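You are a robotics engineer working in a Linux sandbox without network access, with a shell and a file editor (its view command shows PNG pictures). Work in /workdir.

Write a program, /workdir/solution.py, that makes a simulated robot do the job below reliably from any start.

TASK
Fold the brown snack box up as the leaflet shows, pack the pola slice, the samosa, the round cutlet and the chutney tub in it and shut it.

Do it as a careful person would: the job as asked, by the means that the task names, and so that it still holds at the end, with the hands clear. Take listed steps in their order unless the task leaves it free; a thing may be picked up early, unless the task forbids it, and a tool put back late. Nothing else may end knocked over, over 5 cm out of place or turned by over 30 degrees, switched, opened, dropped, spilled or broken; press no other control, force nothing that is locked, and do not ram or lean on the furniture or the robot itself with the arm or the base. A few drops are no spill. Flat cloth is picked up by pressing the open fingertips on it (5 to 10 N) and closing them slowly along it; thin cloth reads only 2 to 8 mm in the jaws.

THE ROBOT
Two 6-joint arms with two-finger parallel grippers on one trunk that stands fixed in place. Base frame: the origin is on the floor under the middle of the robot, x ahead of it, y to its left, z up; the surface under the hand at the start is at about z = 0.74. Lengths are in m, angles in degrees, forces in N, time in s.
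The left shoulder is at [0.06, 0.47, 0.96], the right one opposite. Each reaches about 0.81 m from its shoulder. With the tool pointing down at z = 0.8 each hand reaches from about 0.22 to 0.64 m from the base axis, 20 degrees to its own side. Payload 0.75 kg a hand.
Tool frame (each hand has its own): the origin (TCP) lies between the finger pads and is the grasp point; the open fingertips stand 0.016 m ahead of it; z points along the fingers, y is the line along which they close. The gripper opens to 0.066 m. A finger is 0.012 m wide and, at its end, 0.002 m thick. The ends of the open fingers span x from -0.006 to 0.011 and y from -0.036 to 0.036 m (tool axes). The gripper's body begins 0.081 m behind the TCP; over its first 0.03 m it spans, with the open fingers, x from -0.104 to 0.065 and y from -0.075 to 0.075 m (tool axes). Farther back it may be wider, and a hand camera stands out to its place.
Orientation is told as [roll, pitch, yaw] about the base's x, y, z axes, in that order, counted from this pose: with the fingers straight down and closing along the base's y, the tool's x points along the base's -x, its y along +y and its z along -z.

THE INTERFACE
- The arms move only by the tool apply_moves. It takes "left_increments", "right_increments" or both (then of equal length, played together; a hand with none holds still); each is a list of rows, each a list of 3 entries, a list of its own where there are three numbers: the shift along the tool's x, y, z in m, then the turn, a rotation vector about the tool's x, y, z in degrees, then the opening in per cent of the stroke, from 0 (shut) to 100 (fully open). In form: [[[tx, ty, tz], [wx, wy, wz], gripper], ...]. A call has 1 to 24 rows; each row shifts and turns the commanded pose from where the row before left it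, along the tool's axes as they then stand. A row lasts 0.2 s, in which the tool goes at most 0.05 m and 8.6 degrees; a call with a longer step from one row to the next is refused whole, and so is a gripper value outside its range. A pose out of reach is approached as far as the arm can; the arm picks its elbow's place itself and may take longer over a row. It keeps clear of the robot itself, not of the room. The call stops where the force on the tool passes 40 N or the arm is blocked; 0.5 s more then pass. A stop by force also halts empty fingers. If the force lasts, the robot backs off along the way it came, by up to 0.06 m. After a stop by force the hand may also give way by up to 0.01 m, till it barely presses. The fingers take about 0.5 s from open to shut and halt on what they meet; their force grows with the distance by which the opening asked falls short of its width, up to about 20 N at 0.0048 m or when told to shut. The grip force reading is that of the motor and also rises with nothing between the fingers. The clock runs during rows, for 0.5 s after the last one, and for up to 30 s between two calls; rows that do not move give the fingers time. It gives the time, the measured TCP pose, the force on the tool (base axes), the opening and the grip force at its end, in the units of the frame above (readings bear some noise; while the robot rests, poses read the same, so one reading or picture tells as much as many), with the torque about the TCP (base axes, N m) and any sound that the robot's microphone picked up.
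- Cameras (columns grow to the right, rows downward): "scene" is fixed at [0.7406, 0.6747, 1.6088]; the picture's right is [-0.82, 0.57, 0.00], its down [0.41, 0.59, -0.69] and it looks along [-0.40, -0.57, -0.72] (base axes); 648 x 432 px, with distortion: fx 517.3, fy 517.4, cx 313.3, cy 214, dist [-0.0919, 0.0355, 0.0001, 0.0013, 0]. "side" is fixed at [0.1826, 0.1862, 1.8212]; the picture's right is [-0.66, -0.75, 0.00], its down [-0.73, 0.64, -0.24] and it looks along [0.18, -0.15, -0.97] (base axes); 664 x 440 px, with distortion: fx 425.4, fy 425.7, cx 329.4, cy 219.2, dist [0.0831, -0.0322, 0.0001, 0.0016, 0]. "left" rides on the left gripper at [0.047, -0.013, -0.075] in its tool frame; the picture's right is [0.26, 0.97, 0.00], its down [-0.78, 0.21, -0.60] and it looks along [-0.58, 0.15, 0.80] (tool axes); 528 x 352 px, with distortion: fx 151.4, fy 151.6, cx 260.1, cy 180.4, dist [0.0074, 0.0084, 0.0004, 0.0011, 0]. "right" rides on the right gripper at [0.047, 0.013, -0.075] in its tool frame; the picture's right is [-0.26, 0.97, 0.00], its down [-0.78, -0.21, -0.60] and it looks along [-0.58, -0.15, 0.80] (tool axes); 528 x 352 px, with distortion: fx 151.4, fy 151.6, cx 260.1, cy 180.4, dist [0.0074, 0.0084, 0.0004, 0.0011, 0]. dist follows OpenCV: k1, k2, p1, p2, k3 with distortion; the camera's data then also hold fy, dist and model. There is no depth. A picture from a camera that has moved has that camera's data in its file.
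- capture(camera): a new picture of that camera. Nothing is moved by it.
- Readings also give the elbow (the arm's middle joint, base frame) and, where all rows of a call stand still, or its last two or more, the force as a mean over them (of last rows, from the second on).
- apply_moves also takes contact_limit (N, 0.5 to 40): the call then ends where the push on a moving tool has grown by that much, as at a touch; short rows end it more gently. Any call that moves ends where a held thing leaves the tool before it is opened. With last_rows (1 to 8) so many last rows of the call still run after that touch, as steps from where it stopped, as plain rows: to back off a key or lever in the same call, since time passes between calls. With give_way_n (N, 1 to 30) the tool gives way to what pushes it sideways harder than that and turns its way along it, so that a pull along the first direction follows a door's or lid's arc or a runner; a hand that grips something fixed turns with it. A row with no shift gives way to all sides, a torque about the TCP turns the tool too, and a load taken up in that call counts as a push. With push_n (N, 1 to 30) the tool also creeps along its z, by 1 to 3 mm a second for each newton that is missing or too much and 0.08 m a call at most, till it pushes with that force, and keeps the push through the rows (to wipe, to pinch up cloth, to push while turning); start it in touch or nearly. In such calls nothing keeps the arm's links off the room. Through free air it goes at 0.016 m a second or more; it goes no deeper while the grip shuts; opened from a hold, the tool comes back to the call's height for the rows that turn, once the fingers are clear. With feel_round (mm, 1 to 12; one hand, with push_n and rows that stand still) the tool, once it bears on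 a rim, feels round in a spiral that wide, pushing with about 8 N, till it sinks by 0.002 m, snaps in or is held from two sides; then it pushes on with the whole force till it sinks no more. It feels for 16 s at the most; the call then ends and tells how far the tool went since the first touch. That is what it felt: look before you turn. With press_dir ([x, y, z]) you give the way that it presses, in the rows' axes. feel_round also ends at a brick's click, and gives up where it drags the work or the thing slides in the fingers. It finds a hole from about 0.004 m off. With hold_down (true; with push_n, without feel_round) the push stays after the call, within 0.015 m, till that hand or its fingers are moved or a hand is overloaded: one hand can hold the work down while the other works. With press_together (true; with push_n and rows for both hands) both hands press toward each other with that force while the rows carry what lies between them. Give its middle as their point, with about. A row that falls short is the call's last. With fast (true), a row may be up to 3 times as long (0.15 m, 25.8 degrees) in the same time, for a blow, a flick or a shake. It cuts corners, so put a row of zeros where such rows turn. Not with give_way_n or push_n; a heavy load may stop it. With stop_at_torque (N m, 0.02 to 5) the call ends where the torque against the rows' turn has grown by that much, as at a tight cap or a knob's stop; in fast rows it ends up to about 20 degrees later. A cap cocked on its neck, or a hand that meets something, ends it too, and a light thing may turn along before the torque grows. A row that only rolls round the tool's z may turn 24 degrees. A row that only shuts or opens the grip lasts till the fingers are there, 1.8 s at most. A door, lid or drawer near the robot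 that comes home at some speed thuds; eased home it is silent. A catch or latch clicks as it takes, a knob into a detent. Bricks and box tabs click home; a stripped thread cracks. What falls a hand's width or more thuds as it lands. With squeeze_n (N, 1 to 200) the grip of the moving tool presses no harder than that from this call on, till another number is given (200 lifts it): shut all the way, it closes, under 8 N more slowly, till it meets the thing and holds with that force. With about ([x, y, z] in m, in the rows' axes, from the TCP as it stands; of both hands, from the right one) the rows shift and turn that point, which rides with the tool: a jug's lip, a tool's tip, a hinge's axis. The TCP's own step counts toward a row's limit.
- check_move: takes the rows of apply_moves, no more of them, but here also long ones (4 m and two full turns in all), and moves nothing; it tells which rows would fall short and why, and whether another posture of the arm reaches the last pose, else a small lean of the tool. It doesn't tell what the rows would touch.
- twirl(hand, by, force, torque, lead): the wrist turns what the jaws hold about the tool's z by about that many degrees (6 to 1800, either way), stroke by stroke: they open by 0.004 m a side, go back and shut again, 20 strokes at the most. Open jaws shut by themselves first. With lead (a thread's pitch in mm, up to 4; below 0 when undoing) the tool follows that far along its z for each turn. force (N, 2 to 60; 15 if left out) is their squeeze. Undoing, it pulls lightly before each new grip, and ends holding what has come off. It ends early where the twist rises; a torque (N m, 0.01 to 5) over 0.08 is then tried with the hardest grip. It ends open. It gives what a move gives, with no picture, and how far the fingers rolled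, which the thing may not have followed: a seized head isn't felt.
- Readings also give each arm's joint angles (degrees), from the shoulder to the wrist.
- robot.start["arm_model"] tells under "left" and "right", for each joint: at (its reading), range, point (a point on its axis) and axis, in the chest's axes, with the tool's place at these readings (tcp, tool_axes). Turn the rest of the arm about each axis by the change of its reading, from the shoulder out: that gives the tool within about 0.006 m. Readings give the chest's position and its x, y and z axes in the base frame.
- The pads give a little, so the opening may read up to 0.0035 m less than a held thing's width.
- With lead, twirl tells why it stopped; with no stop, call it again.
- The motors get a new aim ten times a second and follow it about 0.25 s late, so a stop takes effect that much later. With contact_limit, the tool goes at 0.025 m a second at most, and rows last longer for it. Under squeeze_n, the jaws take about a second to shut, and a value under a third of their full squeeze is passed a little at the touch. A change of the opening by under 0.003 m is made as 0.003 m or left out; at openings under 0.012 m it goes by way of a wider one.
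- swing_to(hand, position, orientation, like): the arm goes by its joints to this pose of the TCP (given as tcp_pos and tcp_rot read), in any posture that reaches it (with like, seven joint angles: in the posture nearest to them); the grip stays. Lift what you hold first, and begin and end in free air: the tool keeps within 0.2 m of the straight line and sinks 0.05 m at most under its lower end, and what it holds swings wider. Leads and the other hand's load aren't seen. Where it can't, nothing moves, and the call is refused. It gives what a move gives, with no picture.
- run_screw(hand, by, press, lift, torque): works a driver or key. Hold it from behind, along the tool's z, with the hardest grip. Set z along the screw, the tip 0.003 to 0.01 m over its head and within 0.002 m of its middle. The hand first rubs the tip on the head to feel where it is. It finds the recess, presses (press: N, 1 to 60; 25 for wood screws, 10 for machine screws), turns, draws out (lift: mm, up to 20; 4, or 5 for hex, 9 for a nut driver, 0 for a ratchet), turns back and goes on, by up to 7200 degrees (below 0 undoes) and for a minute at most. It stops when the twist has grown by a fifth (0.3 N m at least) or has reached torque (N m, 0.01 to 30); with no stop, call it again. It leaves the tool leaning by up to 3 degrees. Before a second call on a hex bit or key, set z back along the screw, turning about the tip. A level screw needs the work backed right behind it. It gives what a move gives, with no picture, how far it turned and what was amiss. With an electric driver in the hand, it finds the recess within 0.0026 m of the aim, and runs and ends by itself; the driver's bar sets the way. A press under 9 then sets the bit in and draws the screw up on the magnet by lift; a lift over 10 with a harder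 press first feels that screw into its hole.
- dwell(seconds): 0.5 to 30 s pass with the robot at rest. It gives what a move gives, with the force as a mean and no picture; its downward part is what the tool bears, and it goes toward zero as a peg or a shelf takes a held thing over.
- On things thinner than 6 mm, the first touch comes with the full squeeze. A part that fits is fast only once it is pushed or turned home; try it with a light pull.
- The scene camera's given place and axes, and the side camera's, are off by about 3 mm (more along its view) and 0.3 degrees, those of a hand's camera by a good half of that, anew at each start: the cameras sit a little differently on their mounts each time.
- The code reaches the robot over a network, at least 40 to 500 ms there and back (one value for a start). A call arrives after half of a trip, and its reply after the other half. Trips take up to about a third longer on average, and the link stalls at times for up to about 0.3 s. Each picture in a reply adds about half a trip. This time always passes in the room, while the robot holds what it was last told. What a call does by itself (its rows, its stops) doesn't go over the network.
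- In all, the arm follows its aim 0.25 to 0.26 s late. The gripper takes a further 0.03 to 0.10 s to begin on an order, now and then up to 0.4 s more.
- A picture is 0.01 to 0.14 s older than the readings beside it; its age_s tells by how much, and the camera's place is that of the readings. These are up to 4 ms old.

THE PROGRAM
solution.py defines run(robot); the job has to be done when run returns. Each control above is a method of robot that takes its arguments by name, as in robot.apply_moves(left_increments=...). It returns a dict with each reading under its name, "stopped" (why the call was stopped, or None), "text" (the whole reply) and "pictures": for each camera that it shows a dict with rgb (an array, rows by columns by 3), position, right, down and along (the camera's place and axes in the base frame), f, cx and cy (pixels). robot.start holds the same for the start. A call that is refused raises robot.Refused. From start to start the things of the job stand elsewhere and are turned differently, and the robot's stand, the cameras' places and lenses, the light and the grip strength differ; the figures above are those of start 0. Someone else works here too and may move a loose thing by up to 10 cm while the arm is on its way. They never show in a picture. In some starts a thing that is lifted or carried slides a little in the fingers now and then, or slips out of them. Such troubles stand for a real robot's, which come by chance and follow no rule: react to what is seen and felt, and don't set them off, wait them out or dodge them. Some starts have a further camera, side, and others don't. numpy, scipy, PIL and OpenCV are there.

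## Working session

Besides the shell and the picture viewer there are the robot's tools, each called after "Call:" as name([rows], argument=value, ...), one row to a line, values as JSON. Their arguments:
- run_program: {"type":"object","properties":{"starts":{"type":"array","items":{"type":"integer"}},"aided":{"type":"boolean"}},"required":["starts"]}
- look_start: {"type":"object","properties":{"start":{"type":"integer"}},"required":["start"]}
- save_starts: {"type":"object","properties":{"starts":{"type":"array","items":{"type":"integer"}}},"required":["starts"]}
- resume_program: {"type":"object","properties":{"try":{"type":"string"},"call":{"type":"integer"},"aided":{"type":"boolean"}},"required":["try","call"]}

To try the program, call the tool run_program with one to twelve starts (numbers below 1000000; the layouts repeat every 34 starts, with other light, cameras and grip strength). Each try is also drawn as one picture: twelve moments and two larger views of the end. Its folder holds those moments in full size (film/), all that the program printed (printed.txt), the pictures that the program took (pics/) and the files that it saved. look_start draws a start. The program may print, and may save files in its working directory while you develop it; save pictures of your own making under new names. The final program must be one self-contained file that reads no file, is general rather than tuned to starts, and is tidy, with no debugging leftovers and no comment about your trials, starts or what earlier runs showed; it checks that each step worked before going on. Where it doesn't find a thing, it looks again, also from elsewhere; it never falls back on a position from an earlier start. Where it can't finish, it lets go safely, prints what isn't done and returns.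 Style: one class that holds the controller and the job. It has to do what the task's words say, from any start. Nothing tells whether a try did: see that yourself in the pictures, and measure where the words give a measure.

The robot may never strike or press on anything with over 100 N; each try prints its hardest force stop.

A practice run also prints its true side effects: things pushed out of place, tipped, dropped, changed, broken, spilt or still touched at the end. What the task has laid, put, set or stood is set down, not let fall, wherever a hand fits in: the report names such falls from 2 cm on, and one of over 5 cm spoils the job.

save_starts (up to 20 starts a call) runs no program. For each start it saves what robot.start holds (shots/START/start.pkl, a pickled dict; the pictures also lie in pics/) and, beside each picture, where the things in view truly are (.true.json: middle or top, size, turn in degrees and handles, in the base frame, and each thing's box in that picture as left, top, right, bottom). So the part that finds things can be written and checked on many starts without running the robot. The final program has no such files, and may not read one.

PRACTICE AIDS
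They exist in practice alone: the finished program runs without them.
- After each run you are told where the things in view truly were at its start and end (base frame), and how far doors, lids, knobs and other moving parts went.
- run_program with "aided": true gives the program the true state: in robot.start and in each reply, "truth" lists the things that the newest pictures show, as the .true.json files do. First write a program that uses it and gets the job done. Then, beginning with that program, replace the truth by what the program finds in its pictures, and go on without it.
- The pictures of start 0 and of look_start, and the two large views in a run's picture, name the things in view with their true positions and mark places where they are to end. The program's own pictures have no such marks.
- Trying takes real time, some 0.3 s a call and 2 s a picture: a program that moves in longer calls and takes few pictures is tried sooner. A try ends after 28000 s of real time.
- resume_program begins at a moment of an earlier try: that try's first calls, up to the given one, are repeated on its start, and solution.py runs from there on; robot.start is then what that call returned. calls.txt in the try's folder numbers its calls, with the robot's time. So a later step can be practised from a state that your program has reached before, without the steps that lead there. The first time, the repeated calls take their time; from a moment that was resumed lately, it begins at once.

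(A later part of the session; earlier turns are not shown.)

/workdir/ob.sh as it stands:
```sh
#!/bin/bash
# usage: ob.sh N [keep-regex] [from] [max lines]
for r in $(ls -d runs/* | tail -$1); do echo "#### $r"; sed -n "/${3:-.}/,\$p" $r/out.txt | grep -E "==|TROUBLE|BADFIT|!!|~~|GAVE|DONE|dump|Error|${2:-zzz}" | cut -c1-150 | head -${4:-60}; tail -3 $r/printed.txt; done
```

Call:
run_program(starts=[0,5,9], aided=true)

```text
start 0: the program ran to its end; ended at 1790 s after 921 calls; force stops 1, the hardest at 42 N; side effects: snack box lid is still touched; picture: runs/121_start0/film.png
truly, at the start (base frame, m): brown snack box middle [0.388, 0.13, 0.741], turned 22.0 degrees; pola slice middle [0.659, -0.175, 0.761], turned -89.0 degrees; brown snack box inside top [0.387, 0.132, 0.743], turned 22.0 degrees; samosa middle [0.577, -0.178, 0.759], turned -89.0 degrees; round cutlet middle [0.492, -0.18, 0.759], turned 91.0 degrees; chutney tub middle [0.409, -0.182, 0.761], turned -89.0 degrees; brown snack box left side middle [0.275, 0.086, 0.741], turned to 0.0 degrees (shut 90.0, open 0.0); brown snack box front wall middle [0.434, 0.013, 0.741], turned to -0.0 degrees (shut 90.0, open 0.0); brown snack box back wall middle [0.341, 0.247, 0.741], turned to -0.0 degrees (shut 90.0, open 0.0); brown snack box left front ear middle [0.322, -0.033, 0.741], turned to -0.0 degrees (shut 90.0, open 0.0); brown snack box left back ear middle [0.23, 0.202, 0.741], turned to 0.0 degrees (shut 90.0, open 0.0); brown snack box wall top middle [0.444, -0.012, 0.741], turned to -0.0 degrees (shut 90.0, open 0.0); brown snack box right side middle [0.5, 0.174, 0.741], turned to 0.0 degrees (shut 90.0, open 0.0); brown snack box inner wall middle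 [0.454, -0.037, 0.741], turned to 0.0 degrees (shut 90.0, open 0.0); brown snack box right front ear middle [0.547, 0.056, 0.741], turned to -0.0 degrees (shut 90.0, open 0.0); brown snack box right back ear middle [0.454, 0.291, 0.741], turned to 0.0 degrees (shut 90.0, open 0.0)
truly, at the end (base frame, m): brown snack box middle [0.361, 0.0, 0.741], turned 2.0 degrees; brown snack box lid middle [0.361, 0.016, 0.824], turned to 73.9 degrees (shut 90.0, open 0.0); brown snack box lid flap middle [0.364, -0.091, 0.848], turned to 53.9 degrees (shut 90.0, open 0.0); brown snack box right lid wing middle [0.451, 0.008, 0.808], turned to 97.0 degrees (shut 90.0, open 0.0); brown snack box back wall middle [0.359, 0.104, 0.766], turned to 85.2 degrees (shut 90.0, open 0.0); brown snack box right side middle [0.458, 0.003, 0.766], turned to 88.7 degrees (shut 90.0, open 0.0); brown snack box left lid wing middle [0.269, 0.004, 0.807], turned to 88.6 degrees (shut 90.0, open 0.0); brown snack box inner wall middle [0.364, -0.094, 0.767], turned to 99.7 degrees (shut 90.0, open 0.0); brown snack box left side middle [0.264, -0.002, 0.766], turned to 88.7 degrees (shut 90.0, open 0.0); small white board middle [0.534, -0.179, 0.745], turned -89.0 degrees; snack box leaflet middle [0.717, 0.134, 0.873], turned -81.0 degrees; green napkin middle [0.638, -0.414, 0.763], its own corners [[0.653, -0.417, 0.741], [0.671, -0.31, 0.741], [0.606, -0.345, 0.754], [0.621, -0.533, 0.741]], 23% lying open
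truly, parts that move: brown snack box left side turns from 90 (shut) to 0 (open) degrees: 0 at the start, 0 to 146.1 on the way, 88.7 at the end; brown snack box front wall turns from 90 (shut) to 0 (open) degrees: -0 at the start, -0.2 to 90.6 on the way, 89.5 at the end; brown snack box back wall turns from 90 (shut) to 0 (open) degrees: -0 at the start, -1.1 to 90.5 on the way, 85.2 at the end; brown snack box left front ear turns from 90 (shut) to 0 (open) degrees: -0 at the start, -25.8 to 153.2 on the way, 89.6 at the end; brown snack box left back ear turns from 90 (shut) to 0 (open) degrees: 0 at the start, -25.9 to 157.1 on the way, 90 at the end; brown snack box wall top turns from 90 (shut) to 0 (open) degrees: -0 at the start, -0.8 to 97.5 on the way, 79.3 at the end; brown snack box right side turns from 90 (shut) to 0 (open) degrees: 0 at the start, 0 to 146.5 on the way, 88.7 at the end; brown snack box inner wall turns from 90 (shut) to 0 (open) degrees: 0 at the start, -0.2 to 110.1 on the way, 99.7 at the end

start 5: the program ran to its end; ended at 1625 s after 880 calls; force stops 3, the hardest at 42 N; side effects: snack box lid is still touched; picture: runs/121_start5/film.png
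truly, at the start (base frame, m): brown snack box middle [0.431, 0.117, 0.741], turned 8.0 degrees; pola slice middle [0.438, -0.215, 0.761], turned 83.0 degrees; brown snack box inside top [0.431, 0.119, 0.743], turned 8.0 degrees; samosa middle [0.52, -0.225, 0.759], turned 83.0 degrees; round cutlet middle [0.604, -0.235, 0.759], turned -97.0 degrees; chutney tub middle [0.686, -0.246, 0.761], turned 83.0 degrees; brown snack box left side middle [0.311, 0.101, 0.741], turned to 0.0 degrees (shut 90.0, open 0.0); brown snack box left front ear middle [0.329, -0.026, 0.741], turned to -0.0 degrees (shut 90.0, open 0.0); brown snack box front wall middle [0.448, -0.007, 0.741], turned to -0.0 degrees (shut 90.0, open 0.0); brown snack box left back ear middle [0.295, 0.225, 0.741], turned to 0.0 degrees (shut 90.0, open 0.0); brown snack box wall top middle [0.452, -0.035, 0.741], turned to -0.0 degrees (shut 90.0, open 0.0); brown snack box back wall middle [0.414, 0.242, 0.741], turned to -0.0 degrees (shut 90.0, open 0.0); brown snack box inner wall middle [0.456, -0.061, 0.741], turned to 0.0 degrees (shut 90.0, open 0.0); brown snack box right side middle [0.551, 0.134, 0.741], turned to 0.0 degrees (shut 90.0, open 0.0); brown snack box right front ear middle [0.568, 0.007, 0.741], turned to -0.0 degrees (shut 90.0, open 0.0); small white board middle [0.562, -0.23, 0.745], turned 83.0 degrees
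truly, at the end (base frame, m): brown snack box middle [0.356, -0.079, 0.741], turned 3.0 degrees; pola slice middle [0.395, -0.032, 0.754], turned -90.0 degrees; brown snack box inside top [0.356, -0.078, 0.743], turned 3.0 degrees; samosa middle [0.32, -0.044, 0.752], turned -135.0 degrees; round cutlet middle [0.403, -0.119, 0.752], turned -155.0 degrees; chutney tub middle [0.322, -0.117, 0.754], turned 26.0 degrees; brown snack box lid flap middle [0.357, -0.094, 0.933], turned to 74.8 degrees (shut 90.0, open 0.0); brown snack box lid middle [0.353, -0.018, 0.864], turned to 58.1 degrees (shut 90.0, open 0.0); brown snack box left lid wing middle [0.261, -0.041, 0.855], turned to 86.8 degrees (shut 90.0, open 0.0); brown snack box back wall middle [0.35, 0.031, 0.764], turned to 68.7 degrees (shut 90.0, open 0.0); brown snack box wall top middle [0.362, -0.178, 0.79], turned to 79.6 degrees (shut 90.0, open 0.0); brown snack box right back ear middle [0.421, 0.023, 0.766], turned to 88.9 degrees (shut 90.0, open 0.0); brown snack box right side middle [0.453, -0.074, 0.766], turned to 88.8 degrees (shut 90.0, open 0.0); brown snack box left side middle [0.259, -0.085, 0.766], turned to 88.7 degrees (shut 90.0, open 0.0); brown snack box inner wall middle [0.362, -0.174, 0.767], turned to 99.4 degrees (shut 90.0, open 0.0); brown snack box front wall middle [0.362, -0.181, 0.766], turned to 89.5 degrees (shut 90.0, open 0.0)
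truly, parts that move: brown snack box left side turns from 90 (shut) to 0 (open) degrees: 0 at the start, -0.1 to 148 on the way, 88.7 at the end; brown snack box left front ear turns from 90 (shut) to 0 (open) degrees: -0 at the start, -33.6 to 153 on the way, 89.6 at the end; brown snack box front wall turns from 90 (shut) to 0 (open) degrees: -0 at the start, -0.2 to 90.6 on the way, 89.5 at the end; brown snack box left back ear turns from 90 (shut) to 0 (open) degrees: 0 at the start, -33.5 to 157 on the way, 93.3 at the end; brown snack box wall top turns from 90 (shut) to 0 (open) degrees: -0 at the start, -0.8 to 97 on the way, 79.6 at the end; brown snack box back wall turns from 90 (shut) to 0 (open) degrees: -0 at the start, -0.6 to 90.5 on the way, 68.7 at the end; brown snack box inner wall turns from 90 (shut) to 0 (open) degrees: 0 at the start, -0.6 to 114.2 on the way, 99.4 at the end; brown snack box right side turns from 90 (shut) to 0 (open) degrees: 0 at the start, 0 to 150.3 on the way, 88.8 at the end

start 9: the program ran to its end; ended at 1608 s after 938 calls; force stops 2, the hardest at 40 N; side effects: none; picture: runs/121_start9/film.png
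truly, at the start (base frame, m): brown snack box middle [0.369, 0.126, 0.741], turned 6.0 degrees; pola slice middle [0.287, -0.21, 0.761], turned 96.0 degrees; brown snack box inside top [0.369, 0.127, 0.743], turned 6.0 degrees; samosa middle [0.369, -0.2, 0.759], turned 96.0 degrees; round cutlet middle [0.453, -0.191, 0.759], turned -84.0 degrees; chutney tub middle [0.536, -0.183, 0.761], turned 96.0 degrees; small white board middle [0.411, -0.196, 0.745], turned 96.0 degrees; brown snack box left front ear middle [0.262, -0.013, 0.741], turned to -0.0 degrees (shut 90.0, open 0.0); green napkin middle [0.588, -0.464, 0.763], its own corners [[0.603, -0.467, 0.741], [0.621, -0.36, 0.741], [0.556, -0.395, 0.754], [0.571, -0.583, 0.741]], 23% lying open; brown snack box left side middle [0.249, 0.114, 0.741], turned to 0.0 degrees (shut 90.0, open 0.0); brown snack box front wall middle [0.381, 0.0, 0.741], turned to -0.0 degrees (shut 90.0, open 0.0); brown snack box wall top middle [0.384, -0.027, 0.741], turned to -0.0 degrees (shut 90.0, open 0.0); brown snack box inner wall middle [0.387, -0.054, 0.741], turned to 0.0 degrees (shut 90.0, open 0.0); brown snack box left back ear middle [0.237, 0.239, 0.741], turned to 0.0 degrees (shut 90.0, open 0.0); brown snack box right front ear middle [0.502, 0.011, 0.741], turned to -0.0 degrees (shut 90.0, open 0.0); brown snack box right side middle [0.489, 0.137, 0.741], turned to 0.0 degrees (shut 90.0, open 0.0)
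truly, at the end (base frame, m): brown snack box middle [0.311, -0.037, 0.741], turned 3.0 degrees; pola slice middle [0.348, 0.014, 0.754], turned -88.0 degrees; brown snack box inside top [0.311, -0.035, 0.743], turned 3.0 degrees; samosa middle [0.273, 0.007, 0.752], turned -11.0 degrees; round cutlet middle [0.355, -0.076, 0.752], turned 128.0 degrees; chutney tub middle [0.276, -0.079, 0.754], turned 128.0 degrees; green napkin middle [0.588, -0.464, 0.763], its own corners [[0.603, -0.467, 0.741], [0.621, -0.36, 0.741], [0.556, -0.395, 0.754], [0.571, -0.583, 0.741]], 23% lying open; small white board middle [0.412, -0.196, 0.745], turned 96.0 degrees; brown snack box wall top middle [0.316, -0.135, 0.79], turned to 80.0 degrees (shut 90.0, open 0.0); brown snack box front wall middle [0.316, -0.138, 0.766], turned to 89.5 degrees (shut 90.0, open 0.0); brown snack box inner wall middle [0.316, -0.131, 0.767], turned to 99.0 degrees (shut 90.0, open 0.0)
truly, parts that move: brown snack box left front ear turns from 90 (shut) to 0 (open) degrees: -0 at the start, -35.5 to 153.5 on the way, 89.6 at the end; brown snack box left side turns from 90 (shut) to 0 (open) degrees: 0 at the start, 0 to 148.5 on the way, 88.7 at the end; brown snack box front wall turns from 90 (shut) to 0 (open) degrees: -0 at the start, -0.2 to 90.5 on the way, 89.5 at the end; brown snack box wall top turns from 90 (shut) to 0 (open) degrees: -0 at the start, -0.9 to 97.4 on the way, 80 at the end; brown snack box inner wall turns from 90 (shut) to 0 (open) degrees: 0 at the start, -0.6 to 109.2 on the way, 99 at the end; brown snack box left back ear turns from 90 (shut) to 0 (open) degrees: 0 at the start, -35.5 to 157.3 on the way, 90.5 at the end; brown snack box right front ear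 turns from 90 (shut) to 0 (open) degrees: -0 at the start, -54.8 to 152 on the way, 89.6 at the end; brown snack box right side turns from 90 (shut) to 0 (open) degrees: 0 at the start, 0 to 153.4 on the way, 89.7 at the end
```

```bash
cd /workdir; ./ob.sh 3 'zzz' . 70 | grep -v "^== " | cut -c1-130
```

```text
#### runs/121_start0
dump 25 step 1 real 37s
dump 191 step 2 real 280s
dump 239 step 3 real 399s
dump 301 step 4 real 507s
dump 345 step 5 real 599s
   !! 373 apply_moves stopped in row 3 (right hand): the held thing left the tool; the commanded pose is now the measured one []
390 TROUBLE the tabs of the front wall have not clicked l 1,92,91 e 0,0,-3 F 2,-2,-2 o 40.2 front=52 top=56 inner=56 ns=86 fs=86 n
   !! 427 apply_moves stopped in row 3 (right hand): the held thing left the tool; the commanded pose is now the measured one []
   ~~ 434 ['heard: click, click']
dump 438 step 6 real 713s
535 BADFIT 87 0.84 d -1,-2 0.2 fw=13/7!
   !! 631 apply_moves stopped in row 2 (left hand): the force on the tool passed its limit at 42 N (the readings []
631 TROUBLE the left arm was stopped l 0,368,17 e 0,0,0 F -1,-3,8 o 44.9 T=400,87,4
dump 695 step 7 real 966s
dump 713 step 8 real 990s
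dump 752 step 9 real 1022s
dump 780 step 10 real 1047s
dump 807 step 11 real 1068s
820 TROUBLE the chutney tub has moved l -87,564,262 e -3,-1,2 F 0,0,0 o 65.9 
dump 855 step 12 real 1099s
   !! 872 apply_moves None ['ach, approached as far as the arm can: row 1 (row 1: the arm would meet the other arm; short by 0.021
872 TROUBLE the right arm was stopped l 17,39,94 e 0,0,0 F -3,20,-7 o 60.1 back=89 lid=68 T=388,36,0
   !! 873 apply_moves None ['ch, approached as far as the arm can: row 1 (row 1: the arm would meet the other arm; short by 0.013 
   !! 874 apply_moves None ['ch, approached as far as the arm can: row 1 (row 1: the arm would meet the other arm; short by 0.014 
   !! 875 apply_moves None ['ch, approached as far as the arm can: row 1 (row 1: the arm would meet the other arm; short by 0.014 
   !! 897 apply_moves None ['ach, approached as far as the arm can: row 1 (row 1: the arm would meet the other arm; short by 0.016
897 TROUBLE the right arm was stopped l 18,36,93 e 0,0,0 F -2,19,-6 o 60.1 lid=70 T=373,16,0
   !! 898 apply_moves None ['ch, approached as far as the arm can: row 1 (row 1: the arm would meet the other arm; short by 0.015 
   !! 899 apply_moves None ['ch, approached as far as the arm can: row 1 (row 1: the arm would meet the other arm; short by 0.014 
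   !! 900 apply_moves None ['ch, approached as far as the arm can: row 1 (row 1: the arm would meet the other arm; short by 0.014 
910 BADFIT 194 0.75 d -1,6 -0.1 back=84/76! lid=47/55!
   !! 921 apply_moves None ['ach, approached as far as the arm can: row 1 (row 1: the arm would meet the other arm; short by 0.007
921 TROUBLE the right arm was stopped l 17,39,93 e 0,0,0 F -2,18,-8 o 60.1 back=85 lid=74 T=361,0,2
GAVE UP
#### runs/121_start5
dump 25 step 1 real 37s
   !! 140 apply_moves stopped in row 12 (left hand): the force on the tool passed its limit at 40 N (the reading []
140 TROUBLE the left arm was stopped l -101,-2,28 e 0,0,0 F 3,-1,-3 o 35.3 front=1 ns=18 T=402,264,-1
dump 235 step 2 real 327s
dump 281 step 3 real 437s
dump 330 step 4 real 522s
dump 380 step 5 real 617s
383 BADFIT 74 0.82 d 2,4 -0.7 
   !! 405 apply_moves stopped in row 2 (right hand): the held thing left the tool; the commanded pose is now the measured one []
   !! 406 swing_to stopped (right hand): the held thing left the tool; the commanded pose is now the measured one []
   !! 410 apply_moves stopped in row 2 (right hand): the held thing left the tool; the commanded pose is now the measured one []
   !! 414 apply_moves stopped in row 3 (right hand): the held thing left the tool; the commanded pose is now the measured one []
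   ~~ 421 ['heard: click, click']
dump 425 step 6 real 670s
   !! 446 apply_moves stopped in row 12 (left hand): the force on the tool passed its limit at 40 N (the reading []
446 TROUBLE the left arm was stopped l -91,246,29 e 0,0,0 F 2,-1,-1 o 30.8 nw=20 T=401,78,-1
   !! 486 apply_moves stopped in row 2 (left hand): the force on the tool passed its limit at 42 N (the readings []
486 TROUBLE the left arm was stopped l -70,246,31 e 0,0,0 F 0,0,5 o 18.5 nw=82 T=413,74,-2
dump 649 step 7 real 880s
dump 667 step 8 real 903s
dump 708 step 9 real 938s
dump 742 step 10 real 965s
dump 778 step 11 real 990s
dump 813 step 12 real 1020s
   !! 850 apply_moves stopped in row 2 (right hand): the held thing left the tool; the commanded pose is now the measured one []
850 TROUBLE the right arm was stopped l -1,111,18 e 0,0,0 F -1,1,1 o 59.9 lid=80 tuck=125
872 BADFIT 86 0.38 d -1,0 0.1 back=90/62! lid=48/62! tuck=62/125!
872 TROUBLE the box has moved l 1,98,115 e 11,4,8 F -4,14,14 o 59.9 back=62 tuck=125 T=374,-79,2
880 TROUBLE the box is not to be made out l -17,31,213 e -1,0,-1 F -5,10,-1 o 65.0 back=69 lid=58 tuck=75 T=356,-79,3
GAVE UP
#### runs/121_start9
dump 25 step 1 real 37s
   !! 198 apply_moves stopped in row 1 (left hand): the force on the tool passed its limit at 40 N (the readings []
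198 TROUBLE the left arm was stopped l -61,-3,25 e 0,0,0 F -2,-1,4 o 26.6 ns=128 nfe=-8 nbe=-8 T=418,258,0
   !! 259 apply_moves stopped in row 2 (left hand): the force on the tool passed its limit at 40 N (the readings []
259 TROUBLE the left arm was stopped l -53,-2,27 e 0,0,0 F 0,0,2 o 30.1 ns=136 nfe=-15 nbe=-15 T=406,261,-1
dump 267 step 2 real 366s
dump 314 step 3 real 473s
dump 368 step 4 real 557s
374 BADFIT 88 0.71 d -1,4 0.0 
dump 409 step 5 real 636s
   !! 435 apply_moves stopped in row 2 (right hand): the held thing left the tool; the commanded pose is now the measured one []
   !! 440 apply_moves stopped in row 2 (right hand): the held thing left the tool; the commanded pose is now the measured one []
   !! 445 apply_moves stopped in row 3 (right hand): the held thing left the tool; the commanded pose is now the measured one []
   ~~ 452 ['heard: click, click']
dump 456 step 6 real 678s
641 BADFIT 76 0.83 d 1,3 0.3 fw=21/33!
693 BADFIT 315 0.83 d -1,2 0.2 tuck=33/19!
dump 736 step 7 real 933s
dump 752 step 8 real 957s
dump 788 step 9 real 989s
dump 817 step 10 real 1008s
dump 845 step 11 real 1029s
dump 876 step 12 real 1045s
   !! 899 apply_moves stopped in row 1 (right hand): the arm was blocked (hand on the other arm); the commanded  []
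899 TROUBLE the right arm was stopped l 10,41,93 e 0,0,0 F 0,1,1 o 60.1 lid=68 T=387,23,0
912 BADFIT 208 0.65 d -1,1 -0.4 back=65/48! lid=51/71! nbe=91/105! fbe=91/102!
921 BADFIT 164 0.54 d -2,0 -0.5 back=91/5! lid=59/106! tuck=62/105! fbe=91/123!
   !! 923 apply_moves None ['ach, approached as far as the arm can: row 1 (row 1: the arm would meet the other arm; short by 0.025
923 TROUBLE the right arm was stopped l 22,2,140 e 0,0,0 F -4,9,24 o 59.9 fbe=122 nw=95 fw=97
   !! 924 apply_moves None ['ch, approached as far as the arm can: row 9 (row 9: the arm would meet the other arm; short by 0.011 
   !! 925 apply_moves None ['ch, approached as far as the arm can: row 1 (row 1: the arm would meet the other arm; short by 0.015 
   !! 926 apply_moves None ['ch, approached as far as the arm can: row 1 (row 1: the arm would meet the other arm; short by 0.017 
936 BADFIT 191 0.60 d -3,2 0.2 back=88/5! lid=87/59!
dump 936 step 13 real 1116s
DONE
```

```bash
cd /workdir; for s in 0 5 9; do echo "## $s"; sed -n '/== shutting/,$p' runs/121_start$s/out.txt | cut -c1-125 | grep -v '^    ' | head -$([ $s = 5 ] && echo 16 || echo 9); done; sed -n '/== shutting/,$p' runs/121_start9/out.txt | cut -c1-125 | tail -22 | grep -v '!!'
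```

```text
## 0
== shutting the lid
857 FIT 113 0.72 d -2,0 -0.4 
861 stop r 1,-111,18 e 1,1,1 F -2,-4,17 o 60.1 T=386,38,0
865 risen l 1,65,155 e 1,2,-1 F -3,4,2 o 60.1 back=90 lid=27
868 pushed l 1,16,107 e 1,1,0 F -3,4,2 o 60.1 lid=65 T=386,35,0
870 FIT 155 0.87 d 0,-1 -0.2 lid=65/65
   !! 872 apply_moves None ['ach, approached as far as the arm can: row 1 (row 1: the arm would meet the other arm; short by 
872 TROUBLE the right arm was stopped l 17,39,94 e 0,0,0 F -3,20,-7 o 60.1 back=89 lid=68 T=388,36,0
   !! 873 apply_moves None ['ch, approached as far as the arm can: row 1 (row 1: the arm would meet the other arm; short by 0
## 5
== shutting the lid
815 FIT 99 0.70 d -2,3 -0.5 
822 stop r -1,-112,18 e -1,1,1 F 0,-3,15 o 60.2 back=32 T=384,37,0
826 risen l 0,65,154 e 0,3,-2 F -4,4,0 o 59.9 back=90 lid=28 T=384,36,0
829 pushed l 0,16,106 e 0,2,-1 F -3,4,2 o 59.9 lid=65 fbe=90 T=383,32,0
832 FIT 167 0.94 d -1,1 -0.3 lid=64/66
838 astride r 6,-81,130 e 9,-8,3 F 7,-2,2 o 45.9 lid=67 T=385,33,0
847 stop l 0,111,18 e 0,-2,1 F -2,3,13 o 59.9 back=85 lid=71 tuck=77 fbe=89 T=374,29,-1
848 tuck r -14,-68,113 e -11,7,3 F 3,0,1 o 34.7 lid=75 tuck=122
849 down 165 r -14,-69,103 e -11,9,4 F 1,-2,3 o 35.0 back=86 lid=77 tuck=121
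   !! 850 apply_moves stopped in row 2 (right hand): the held thing left the tool; the commanded pose is now the measured one
850 TROUBLE the right arm was stopped l -1,111,18 e 0,0,0 F -1,1,1 o 59.9 lid=80 tuck=125
   weak 52 0.60 views 3
863 FIT 215 0.86 d -1,0 -0.3 back=69/72 lid=60/58 tuck=62/74!
866 risen l 7,21,126 e 7,0,7 F -3,7,8 o 59.9 back=64 lid=61 tuck=73 nbe=93 fbe=90 fw=95 T=369,-67,2
867 pushed l 8,13,119 e 8,-1,11 F -4,7,10 o 59.9 back=66 nw=87 T=371,-77,2
## 9
== shutting the lid
878 FIT 118 0.74 d -1,0 -0.0 
885 stop r 0,-112,16 e 0,0,-2 F 0,-2,12 o 60.1 T=386,31,0
889 risen l 2,65,154 e 2,3,-2 F -3,4,0 o 59.9 back=90 lid=27 T=386,30,0
892 pushed l -1,16,106 e -1,2,-1 F -2,3,2 o 59.9 lid=64 fbe=90 T=386,23,0
895 FIT 160 0.90 d 1,1 0.0 lid=63/65
   !! 899 apply_moves stopped in row 1 (right hand): the arm was blocked (hand on the other arm); the commanded  []
899 TROUBLE the right arm was stopped l 10,41,93 e 0,0,0 F 0,1,1 o 60.1 lid=68 T=387,23,0
   weak 74 0.52 views 3
== shutting the lid
878 FIT 118 0.74 d -1,0 -0.0 
885 stop r 0,-112,16 e 0,0,-2 F 0,-2,12 o 60.1 T=386,31,0
889 risen l 2,65,154 e 2,3,-2 F -3,4,0 o 59.9 back=90 lid=27 T=386,30,0
892 pushed l -1,16,106 e -1,2,-1 F -2,3,2 o 59.9 lid=64 fbe=90 T=386,23,0
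895 FIT 160 0.90 d 1,1 0.0 lid=63/65
899 TROUBLE the right arm was stopped l 10,41,93 e 0,0,0 F 0,1,1 o 60.1 lid=68 T=387,23,0
   weak 74 0.52 views 3
912 BADFIT 208 0.65 d -1,1 -0.4 back=65/48! lid=51/71! nbe=91/105! fbe=91/102!
915 risen l 3,23,145 e 3,-7,14 F -1,2,11 o 59.9 back=5 lid=100 tuck=110 nbe=90 fbe=89 nw=91 T=311,-38,3
916 pushed l 4,-1,141 e 4,-15,34 F 0,-2,23 o 59.9 lid=107 tuck=104 fbe=127 nw=94 T=311,-37,3
   weak 80 0.52 views 3
921 BADFIT 164 0.54 d -2,0 -0.5 back=91/5! lid=59/106! tuck=62/105! fbe=91/123!
923 TROUBLE the right arm was stopped l 22,2,140 e 0,0,0 F -4,9,24 o 59.9 fbe=122 nw=95 fw=97
936 BADFIT 191 0.60 d -3,2 0.2 back=88/5! lid=87/59!
dump 936 step 13 real 1116s
DONE
```

```bash
cd /workdir; ls runs/121_start9/film; python3 -c "
import cv2,numpy as np
ims=[cv2.imread(f'runs/121_start{s}/film.png') for s in (0,5,9)]
cv2.imwrite('/tmp/m.jpg',np.hstack([im[600:,100:520] for im in ims]))"
```

```text
00_0s.png
01_82s.png
02_196s.png
03_343s.png
04_457s.png
05_614s.png
06_858s.png
07_1105s.png
08_1248s.png
09_1369s.png
10_1555s.png
11_1608s.png
```

View /tmp/m.jpg

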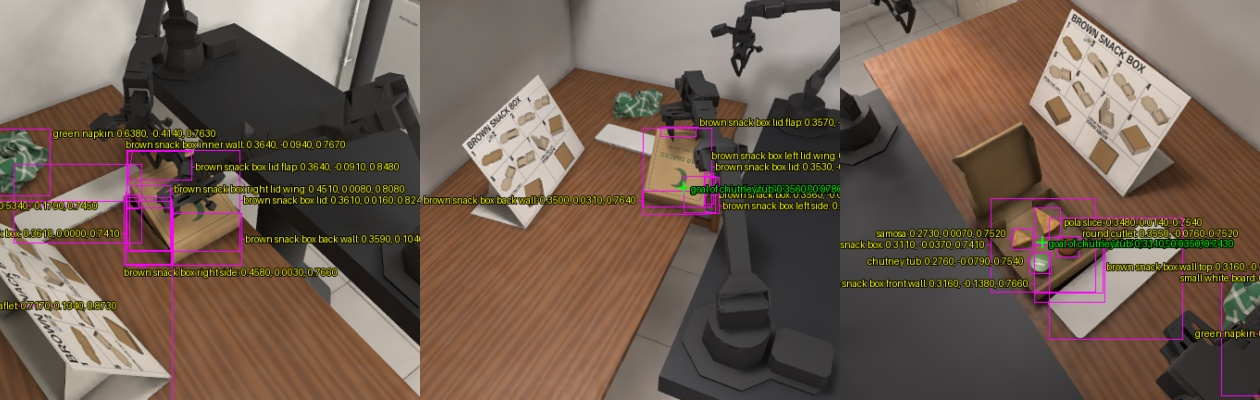

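```bash
cd /workdir; sed -n '/== locking/,/TROUBLE/p' runs/121_start0/out.txt | cut -c1-125 | tail -19; echo; for k in "0 631" "5 140" "5 446" "5 486" "9 198" "9 259"; do set -- $k; grep -B3 "!! $2 " runs/121_start$1/out.txt | grep -v '!!' | cut -c1-110; echo; done
```

```text
367 roll 51 r 3,-94,55 e -2,-4,-6 F -2,-4,4 o 52.3 top=80 inner=28 ns=88
368 roll 49 r 3,-92,53 e -2,-5,-5 F -3,-4,4 o 49.5 top=86 inner=30 ns=89 fs=89 nfe=89
369 roll 47 r 3,-91,49 e -2,-4,-4 F -4,-5,5 o 46.4 front=87 top=91 inner=34 ns=90 fs=90
370 roll 41 r 4,-89,43 e -1,-3,-4 F -5,-4,6 o 40.6 front=88 top=97 inner=36
371 roll 32 r 4,-86,42 e -1,0,1 F -1,-5,7 o 33.9 front=90 nfe=90
372 roll 27 r 4,-89,41 e -1,0,4 F 2,-2,7 o 29.3 top=98 inner=42
   !! 373 apply_moves stopped in row 3 (right hand): the held thing left the tool; the commanded pose is now the measured one
377 pinch r 4,-90,42 e -4,7,5 F -3,-2,4 o 24.6 inner=54 T=370,102,0
378 pinch r 4,-91,42 e -4,6,5 F -4,-3,4 o 20.3 top=96 inner=61
379 pinch r 4,-94,43 e -3,3,7 F 0,3,4 o 16.8 front=89 inner=64 T=370,103,0
380 pinch r 5,-90,42 e -3,7,5 F -5,-5,4 o 24.2 inner=58
381 pinch r 5,-90,42 e -3,6,5 F -4,-6,5 o 19.5 top=94 inner=65
382 pinch r 5,-94,44 e -2,3,7 F 1,2,7 o 16.0 top=92 inner=69
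383 pinch r 6,-90,43 e -2,7,6 F -3,-4,4 o 24.2 inner=62
384 pinch r 6,-90,43 e -2,7,6 F 0,0,6 o 18.7 front=90 top=89 inner=71
385 pinch r 7,-95,44 e -1,2,7 F -1,1,6 o 11.3 front=89 top=72 inner=101 ns=88 fs=88 T=370,104,0
386 off r 8,-98,94 e 1,-1,-3 F 0,0,-2 o 65.9 
389 FIT 245 0.66 d -1,-1 0.5 front=54/52 top=48/56! inner=60/56
390 TROUBLE the tabs of the front wall have not clicked l 1,92,91 e 0,0,-3 F 2,-2,-2 o 40.2 front=52 top=56 inner=56 ns=86 fs

628 press 18 l 0,367,16 e -3,5,-1 F 2,1,25 o 44.1 
629 press 25 l 0,367,16 e -3,5,-1 F 1,0,30 o 44.1 
630 pinch -3.6 l 0,369,16 e -3,6,-1 F 1,10,37 o 40.2 T=400,88,4

137 press 18 l -119,-3,17 e 0,0,0 F 1,3,24 o 54.0 
138 press 26 l -119,-2,17 e 0,1,0 F 1,0,32 o 54.0 
139 pinch -3.6 l -119,-3,17 e 0,0,-1 F -7,-1,27 o 53.8 

443 press 18 l -109,246,17 e 2,-1,-1 F -4,4,26 o 46.2 
444 press 24 l -109,246,16 e 2,-1,-1 F -5,3,33 o 46.2 
445 pinch -3.7 l -109,246,17 e 2,-1,-1 F -14,2,31 o 46.2 T=399,79,0

483 curl 77,19,46 16 l -86,248,25 e -5,1,0 F -7,1,25 o 45.4 nw=64
484 curl 101,29,35 14 l -83,248,26 e -11,1,1 F -10,3,23 o 35.6 nw=72 T=404,77,-1
485 curl 125,33,24 12 l -75,247,26 e -10,0,3 F -10,1,24 o 29.7 nw=70 T=411,74,-2

194 curl 138,33,29 16 l -61,-2,25 e -2,1,0 F -8,1,22 o 27.4 ns=135 nfe=-1
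195 curl 156,33,20 12 l -60,-3,23 e -5,0,1 F -12,4,27 o 21.8 ns=143 nfe=-18 nbe=-18
196 dwell l -59,-3,23 e -4,0,1 F -12,3,24 o 21.1 ns=145 nfe=-24 nbe=-24 T=416,259,0

255 curl 144,33,32 19 l -53,-2,25 e -3,1,0 F -10,3,25 o 29.9 ns=142 nfe=-16 nbe=-16
256 curl 156,33,25 17 l -53,-2,24 e -5,1,1 F -12,2,25 o 25.4 ns=147 nfe=-28 nbe=-28
257 dwell l -52,-2,24 e -4,1,1 F -11,2,24 o 24.7 ns=148 nfe=-34 nbe=-34
```

```bash
cd /workdir && ls && wc -l src/*.py && cat src/f_lid.py src/h_job.py
```

```text
D.pkl
__pycache__
build.py
dev.py
ed.py
ex.py
exp1.py
fresh.sh
geo.py
lab.py
lab_old.py
lp.sh
mont.py
o.sh
ob.sh
off.py
oo.sh
pics
res.sh
runs
shots
solution.py
src
src_old
start0
t1.py
t10.py
t11.py
t12.py
t13.py
t14.py
t15.py
t16.py
t17.py
t2.py
t3.py
t4.py
t5.py
t6.py
t7.py
t8.py
t9.py
tab.py
v
vis.py
   236 src/a_geom.py
   376 src/b_vision.py
   113 src/c_arm.py
   435 src/d_control.py
   379 src/e_fold.py
   134 src/f_lid.py
   157 src/g_pack.py
   116 src/h_job.py
  1946 total
    # ------------------------------------------------------------ back wall and lid

    def raise_lid(self, goal=94):
        """Take the near wing by its faces and pull the back wall and the lid up with it."""
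        def grip(back, flip, lean, height=0.02, pull=0.0):
            box = dict(self.box, back=back, lid=0)
            point = in_plane(crease_frame(box, 'near wing', -0.01), 0.003, height)
            R = turn(box['R'][:, 0], 0.55 * back + lean) @ jaws_across(
                crease_frame(dict(box, back=0), 'near wing'), 0, flip, 0)
            return pressing(tip_at(point, R), point, pull * panel_frames(box)['lid'][0][:, 1])

        hand, way = 'left', np.linspace(self.box['back'], goal, 13)
        style = self.style(hand, lambda *style: [grip(way[0], *style, 0.065)] + [grip(back, *style) for back in way[::4]],
                           (0, 8, -8))
        if style is None:
            raise Failure('the lid is out of reach')
        self.approach(hand, grip(way[0], *style, 0.065), 0.05)
        self.unsure['back'] = [dict(back=back, lid=-2) for back in np.arange(0, 60, 1.5)]
        self.follow(hand, [grip(way[0], *style, 0.05), grip(way[0], *style), dict(opening=0, rows=7)], speed=0.08, squeeze_n=7)
        self.trace(hand, f'grip {style}')
        self.follow(hand, [grip(back, *style, pull=1.0) for back in way[1:]] + [dict(rows=14)], speed=0.08)
        self.trace(hand, 'raised')
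        self.follow(hand, [grip(back, *style) for back in np.linspace(goal, 42, 7)[1:]], speed=0.08)
        self.let_go(hand, 0.05, 0.055)
        self.trace(hand, 'off')
        self.lift_off('right')
        self.look(hand, 'scene')

    def stop_box(self, hand, name, look):
        """Stand the fingers on the table against the front or back wall, so that the box cannot slide."""
        def pose(flip, lean, off=0.0, up=0.0, force=0.0):
            crease = crease_frame(self.box, name)
            R = turn(crease.axis, -28) @ jaws_across(crease_frame(self.box, 'near side'), lean, flip, 0)
            point = in_plane(crease, 0.0105 + off, up - CARD / 2)
            return pressing(tip_at(point, R), point, -force * Z)

        style = self.style(hand, lambda *style: [pose(*style, 0.015, 0.07), pose(*style)], (0,))
        if style is None:
            raise Failure(f'the {name} wall is out of reach')
        if look:
            self.approach(hand, pose(*style, 0.015, 0.07), 0.06)
        else:
            self.travel(hand, pose(*style, 0.015, 0.07)['p'], pose(*style)['R'], 0.06)
        self.follow(hand, [pose(*style, 0.012, 0.02)], speed=0.08)
        self.follow(hand, [pose(*style, 0, 0.005)], speed=0.04)
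        self.settle(hand)
        self.follow(hand, [pose(*style), dict(pose(*style, force=12), rows=3)], speed=0.04)
        self.trace(hand, 'stop')

    def push_lid(self, goal=68):
        """Push the lid over from behind with the left hand, while the right one keeps the box from sliding."""
        def pose(back, lid, flip, lean, off=0.0, force=0.0):
            R, t = panel_frames(dict(self.box, back=back, lid=lid))['lid']
            tool = turn(self.box['R'][:, 0], -25) @ jaws_across(crease_frame(self.box, 'near side'), lean, flip, 0)
            end = t + R @ [0, 0.345, -CARD / 2]
            behind = np.clip((105 - back - lid) / 40, 0, 1)
            point = ((1 - behind) * (t + R @ [0, 0.25, -CARD / 2 - 0.003])
                     + behind * (end + 0.03 * tool[:, 2] + 0.014 * np.cross(self.box['R'][:, 0], tool[:, 2])))
            point = point + off * self.box['R'][:, 1]
            return pressing(dict(p=point - tool @ [0.003, 0, 0.016], R=tool), point, force * R[:, 2])

        if self.box['lid'] < 40:
            self.stop_box('right', 'front', True)
        back, lid = self.box['back'], self.box['lid']
        rising = ([(angle, lid) for angle in np.linspace(back, 90, 7)]
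                  + [(90, angle) for angle in np.linspace(lid, max(lid, 28), 5)[1:]])
        sinking = [(90, angle) for angle in np.linspace(rising[-1][1], goal, 7)[1:]]
        style = self.style('left', lambda *style: [pose(back, lid, *style, 0.025)]
                           + [pose(*fold, *style) for fold in (rising + sinking)[1::3]], (0,))
        if style is None:
            raise Failure('the lid is out of reach')
        start = pose(back, lid, *style, 0.025)
        self.travel('left', start['p'], start['R'], 0.06)
        self.unsure['back'] = LID_FOLDS
        self.follow('left', [pose(*fold, *style, force=1) for fold in rising], speed=0.06)
        self.trace('left', 'risen')
        if self.arms['right'].load.any():
            self.lift_off('right')
            self.follow('right', [dict(p=self.aimed('right')[0] - 0.1 * self.box['R'][:, 1])])
        self.follow('left', [pose(*fold, *style, force=1) for fold in sinking], speed=0.06)
        self.trace('left', 'pushed')
        self.box.update(back=90, lid=goal - 4)

    def tuck_in(self):
        """Take the lid over from the left hand, curl its tuck in behind the front wall and press it shut."""
        def astride(total, tuck, flip, lean, off=0.0, push=0.0):
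            """One fingertip on the lid near its end and the other on the tuck's outer face."""
            frames = panel_frames(dict(self.box, back=85.5, lid=total - 85.5, tuck=tuck))
            (R, t), (R_tuck, t_tuck), crease = frames['lid'], frames['tuck'], crease_frame(self.box, 'front')
            inner = t + R @ [0, 0.316, -CARD / 2 - off]
            outer = t_tuck + R_tuck @ [0, np.interp(total, [163, 170], [0.368, 0.362]), -CARD / 2 - off]
            span = outer - inner
            tool = jaws_across(crease, np.degrees(np.arctan2(span[2], span @ crease.out)), flip, lean)
            return dict(pressing(tip_at((inner + outer) / 2, tool), outer, 0.7 * (off == 0) * R[:, 2] - push * R[:, 1]),
                        opening=np.linalg.norm(span))

        def press(total, tilt, force, flip, lean):
            R, t = panel_frames(dict(self.box, back=86.5, lid=total - 86.5))['lid']
            point, tool = t + R @ [0, 0.316, -CARD / 2], jaws_across(crease_frame(self.box, 'front'), tilt, flip, lean)
            return dict(pressing(tip_at(point, tool, -flip * 0.027), point, -force * Z), opening=0.054, rows=3)

        hand, total, tuck = 'right', self.box['back'] + self.box['lid'], self.box['tuck']
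        style = self.style(hand, lambda *style: [astride(total, tuck, *style, 0.02), astride(161, 103, *style),
                                                 astride(171, 100, *style), press(180, 0, 0, *style)])
        if style is None:
            raise Failure('the tuck is out of reach')
        over = astride(total, tuck, *style, 0.03)
        self.unsure = {}
        self.may_be('lid', 50, 77, 1.5)
        self.approach(hand, dict(over, p=over['p'] + 0.03 * crease_frame(self.box, 'front').out))
        total, tuck = self.box['back'] + self.box['lid'], self.box['tuck']
        self.unsure['back'] = LID_FOLDS
        self.follow(hand, [astride(total, tuck, *style, 0.012)], speed=0.06)
        self.settle(hand)
        self.follow(hand, [astride(angle, tuck, *style) for angle in np.linspace(total, 158, 4)], speed=0.04)
        self.trace(hand, 'astride')
        p, R = self.aimed('left')
        self.follow('left', [dict(p=p - 0.03 * R[:, 2], load=np.zeros(6)),
                             dict(p=p - 0.03 * R[:, 2] + 0.1 * self.box['R'][:, 1])])
        self.stop_box('left', 'back', False)
        self.follow(hand, [astride(158 + 3 * t, tuck + t * (104 - tuck), *style, push=3 * t)
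                           for t in np.linspace(0, 1, 7)[1:]] + [dict(rows=2)], speed=0.03, rate=20)
        self.trace(hand, 'tuck')
        for total in (165, 168, 171):
            self.follow(hand, [astride(total, 104 - 0.5 * (total - 161), *style, push=3)], speed=0.03)
            self.trace(hand, f'down {total}')
        for stop in ((172, -25, 1), (174, -10, 2), (178, 0, 3), (181, 0, 4)):
            self.follow(hand, [press(*stop, *style)], speed=0.03)
            self.trace(hand, f'press {stop}')
        self.follow(hand, [dict(rows=10)])
        self.lift_off('left')
        self.lift_off(hand)
        self.box.update(back=87, lid=93, tuck=87)

    # ------------------------------------------------------------ the steps

    def raise_sides(self):
        for name, stage in (('far side', 'blank'), ('near side', 'sides')):
            if self.box[name] < 85:
                self.fold_flap(name, 156, 85, stage)

    def turn_ears(self):
        for name, goal, least in (('far front ear', 154, 78), ('near front ear', 154, 78),
                                  ('far back ear', 163, 83), ('near back ear', 163, 83)):
            if self.box[name] < least:
                self.place_box('sides')
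                self.turn_ear(name, goal)
            if self.box[name] < least:
                raise Failure(f'the {name} does not stay in')

    def crease_flange(self):
        self.fold_flap('inner', 55, 12, 'sides')

    def hold_at(self, stage):
        """Have the box at the place for a stage, held down by the left hand."""
        self.place_box(stage)
        if not self.arms['left'].load.any():
            self.hold_down('left', 0.04, 25)

    def raise_front(self):
        if self.box['front'] < 25 and self.box['top'] < 25:
            self.hold_at('lifting')
            self.lift_front()
            if self.box['front'] < 25:
                raise Failure('the front wall does not stay up')
        if self.box['top'] < 35:
            self.hold_at('front')
            self.crease_top()
        if self.box['top'] < 35:
            raise Failure('the top of the front wall is not creased')

    def lock_front(self):
        if self.box['front'] < 84:
            self.hold_at('front')
            self.roll_front()
        self.lift_off('left')
        if self.box['front'] >= 84 and self.clicks < 2:
            self.press_front()
        if not self.clicks:
            self.unsure['front'] = HALF_ROLLED + ROLLED
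            raise Failure('the tabs of the front wall have not clicked')
        self.box.update(LOCKED)

    def fold_lid_flaps(self):
        for name, goal, least in (('near wing', 160, 88), ('far wing', 160, 88), ('tuck', 98, 47)):
            if self.box[name] < least:
                self.fold_flap(name, goal, least, 'lid')

    def raise_back(self):
        if self.box['back'] < 20:
            self.place_box('lid')
            self.hold_down('right', -0.01, 18)
            self.raise_lid()
        if self.box['back'] < 20:
            raise Failure('the back wall does not stay up')

    def shut_lid(self):
        if self.box['back'] + self.box['lid'] < 175:
            self.push_lid()
            self.tuck_in()
            self.park('left')
            self.view_from('right', self.at(0, -0.06, 0), 0.2)
            self.look('right', *self.fixed)
        if self.box['back'] + self.box['lid'] < 175:
            raise Failure('the lid does not stay shut')

    def recover(self):
        """After a mishap, clear the hands and see how things stand."""
        self.withdraw()
        if self.room is not None:
            self.view_from('left', self.at(0, 0, 0), 0.2)
            self.look('left', *self.fixed)

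    def steps(self):
        return ([('finding the blank', self.survey), ('raising the sides', self.raise_sides),
                 ('turning the ears in', self.turn_ears), ('creasing the flange', self.crease_flange),
                 ('raising the front wall', self.raise_front), ('locking the front wall', self.lock_front), ('folding the lid\'s flaps', self.fold_lid_flaps),
                 ('raising the back wall', self.raise_back)]
                + [(f'packing the {name}', functools.partial(self.pack, name)) for name in FOODS]
                + [('shutting the lid', self.shut_lid)])

    def attempt(self, step, tries=5):
        """Do a step, again after each mishap; returns the last trouble, or None once it has worked."""
        trouble = None
        for _ in range(tries):
            try:
                if trouble:
                    self.recover()
                step()
                return None
            except (Failure, self.robot.Refused) as failure:
                trouble = failure
                self.trace('left', f'TROUBLE {failure}')
                if not isinstance(failure, Failure):
                    self.drop_commands()
        return trouble

    def work(self):
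        steps = self.steps()
        while steps and (trouble := self.attempt(steps[0][1])) is None:
            steps.pop(0)
        self.withdraw()
        if steps:
            print(f'Stopped because {trouble}. Not done: {", ".join(what for what, _ in steps)}.')
        else:
            print('The box is folded, packed and shut.')


def run(robot):
    BoxPacker(robot).work()
```

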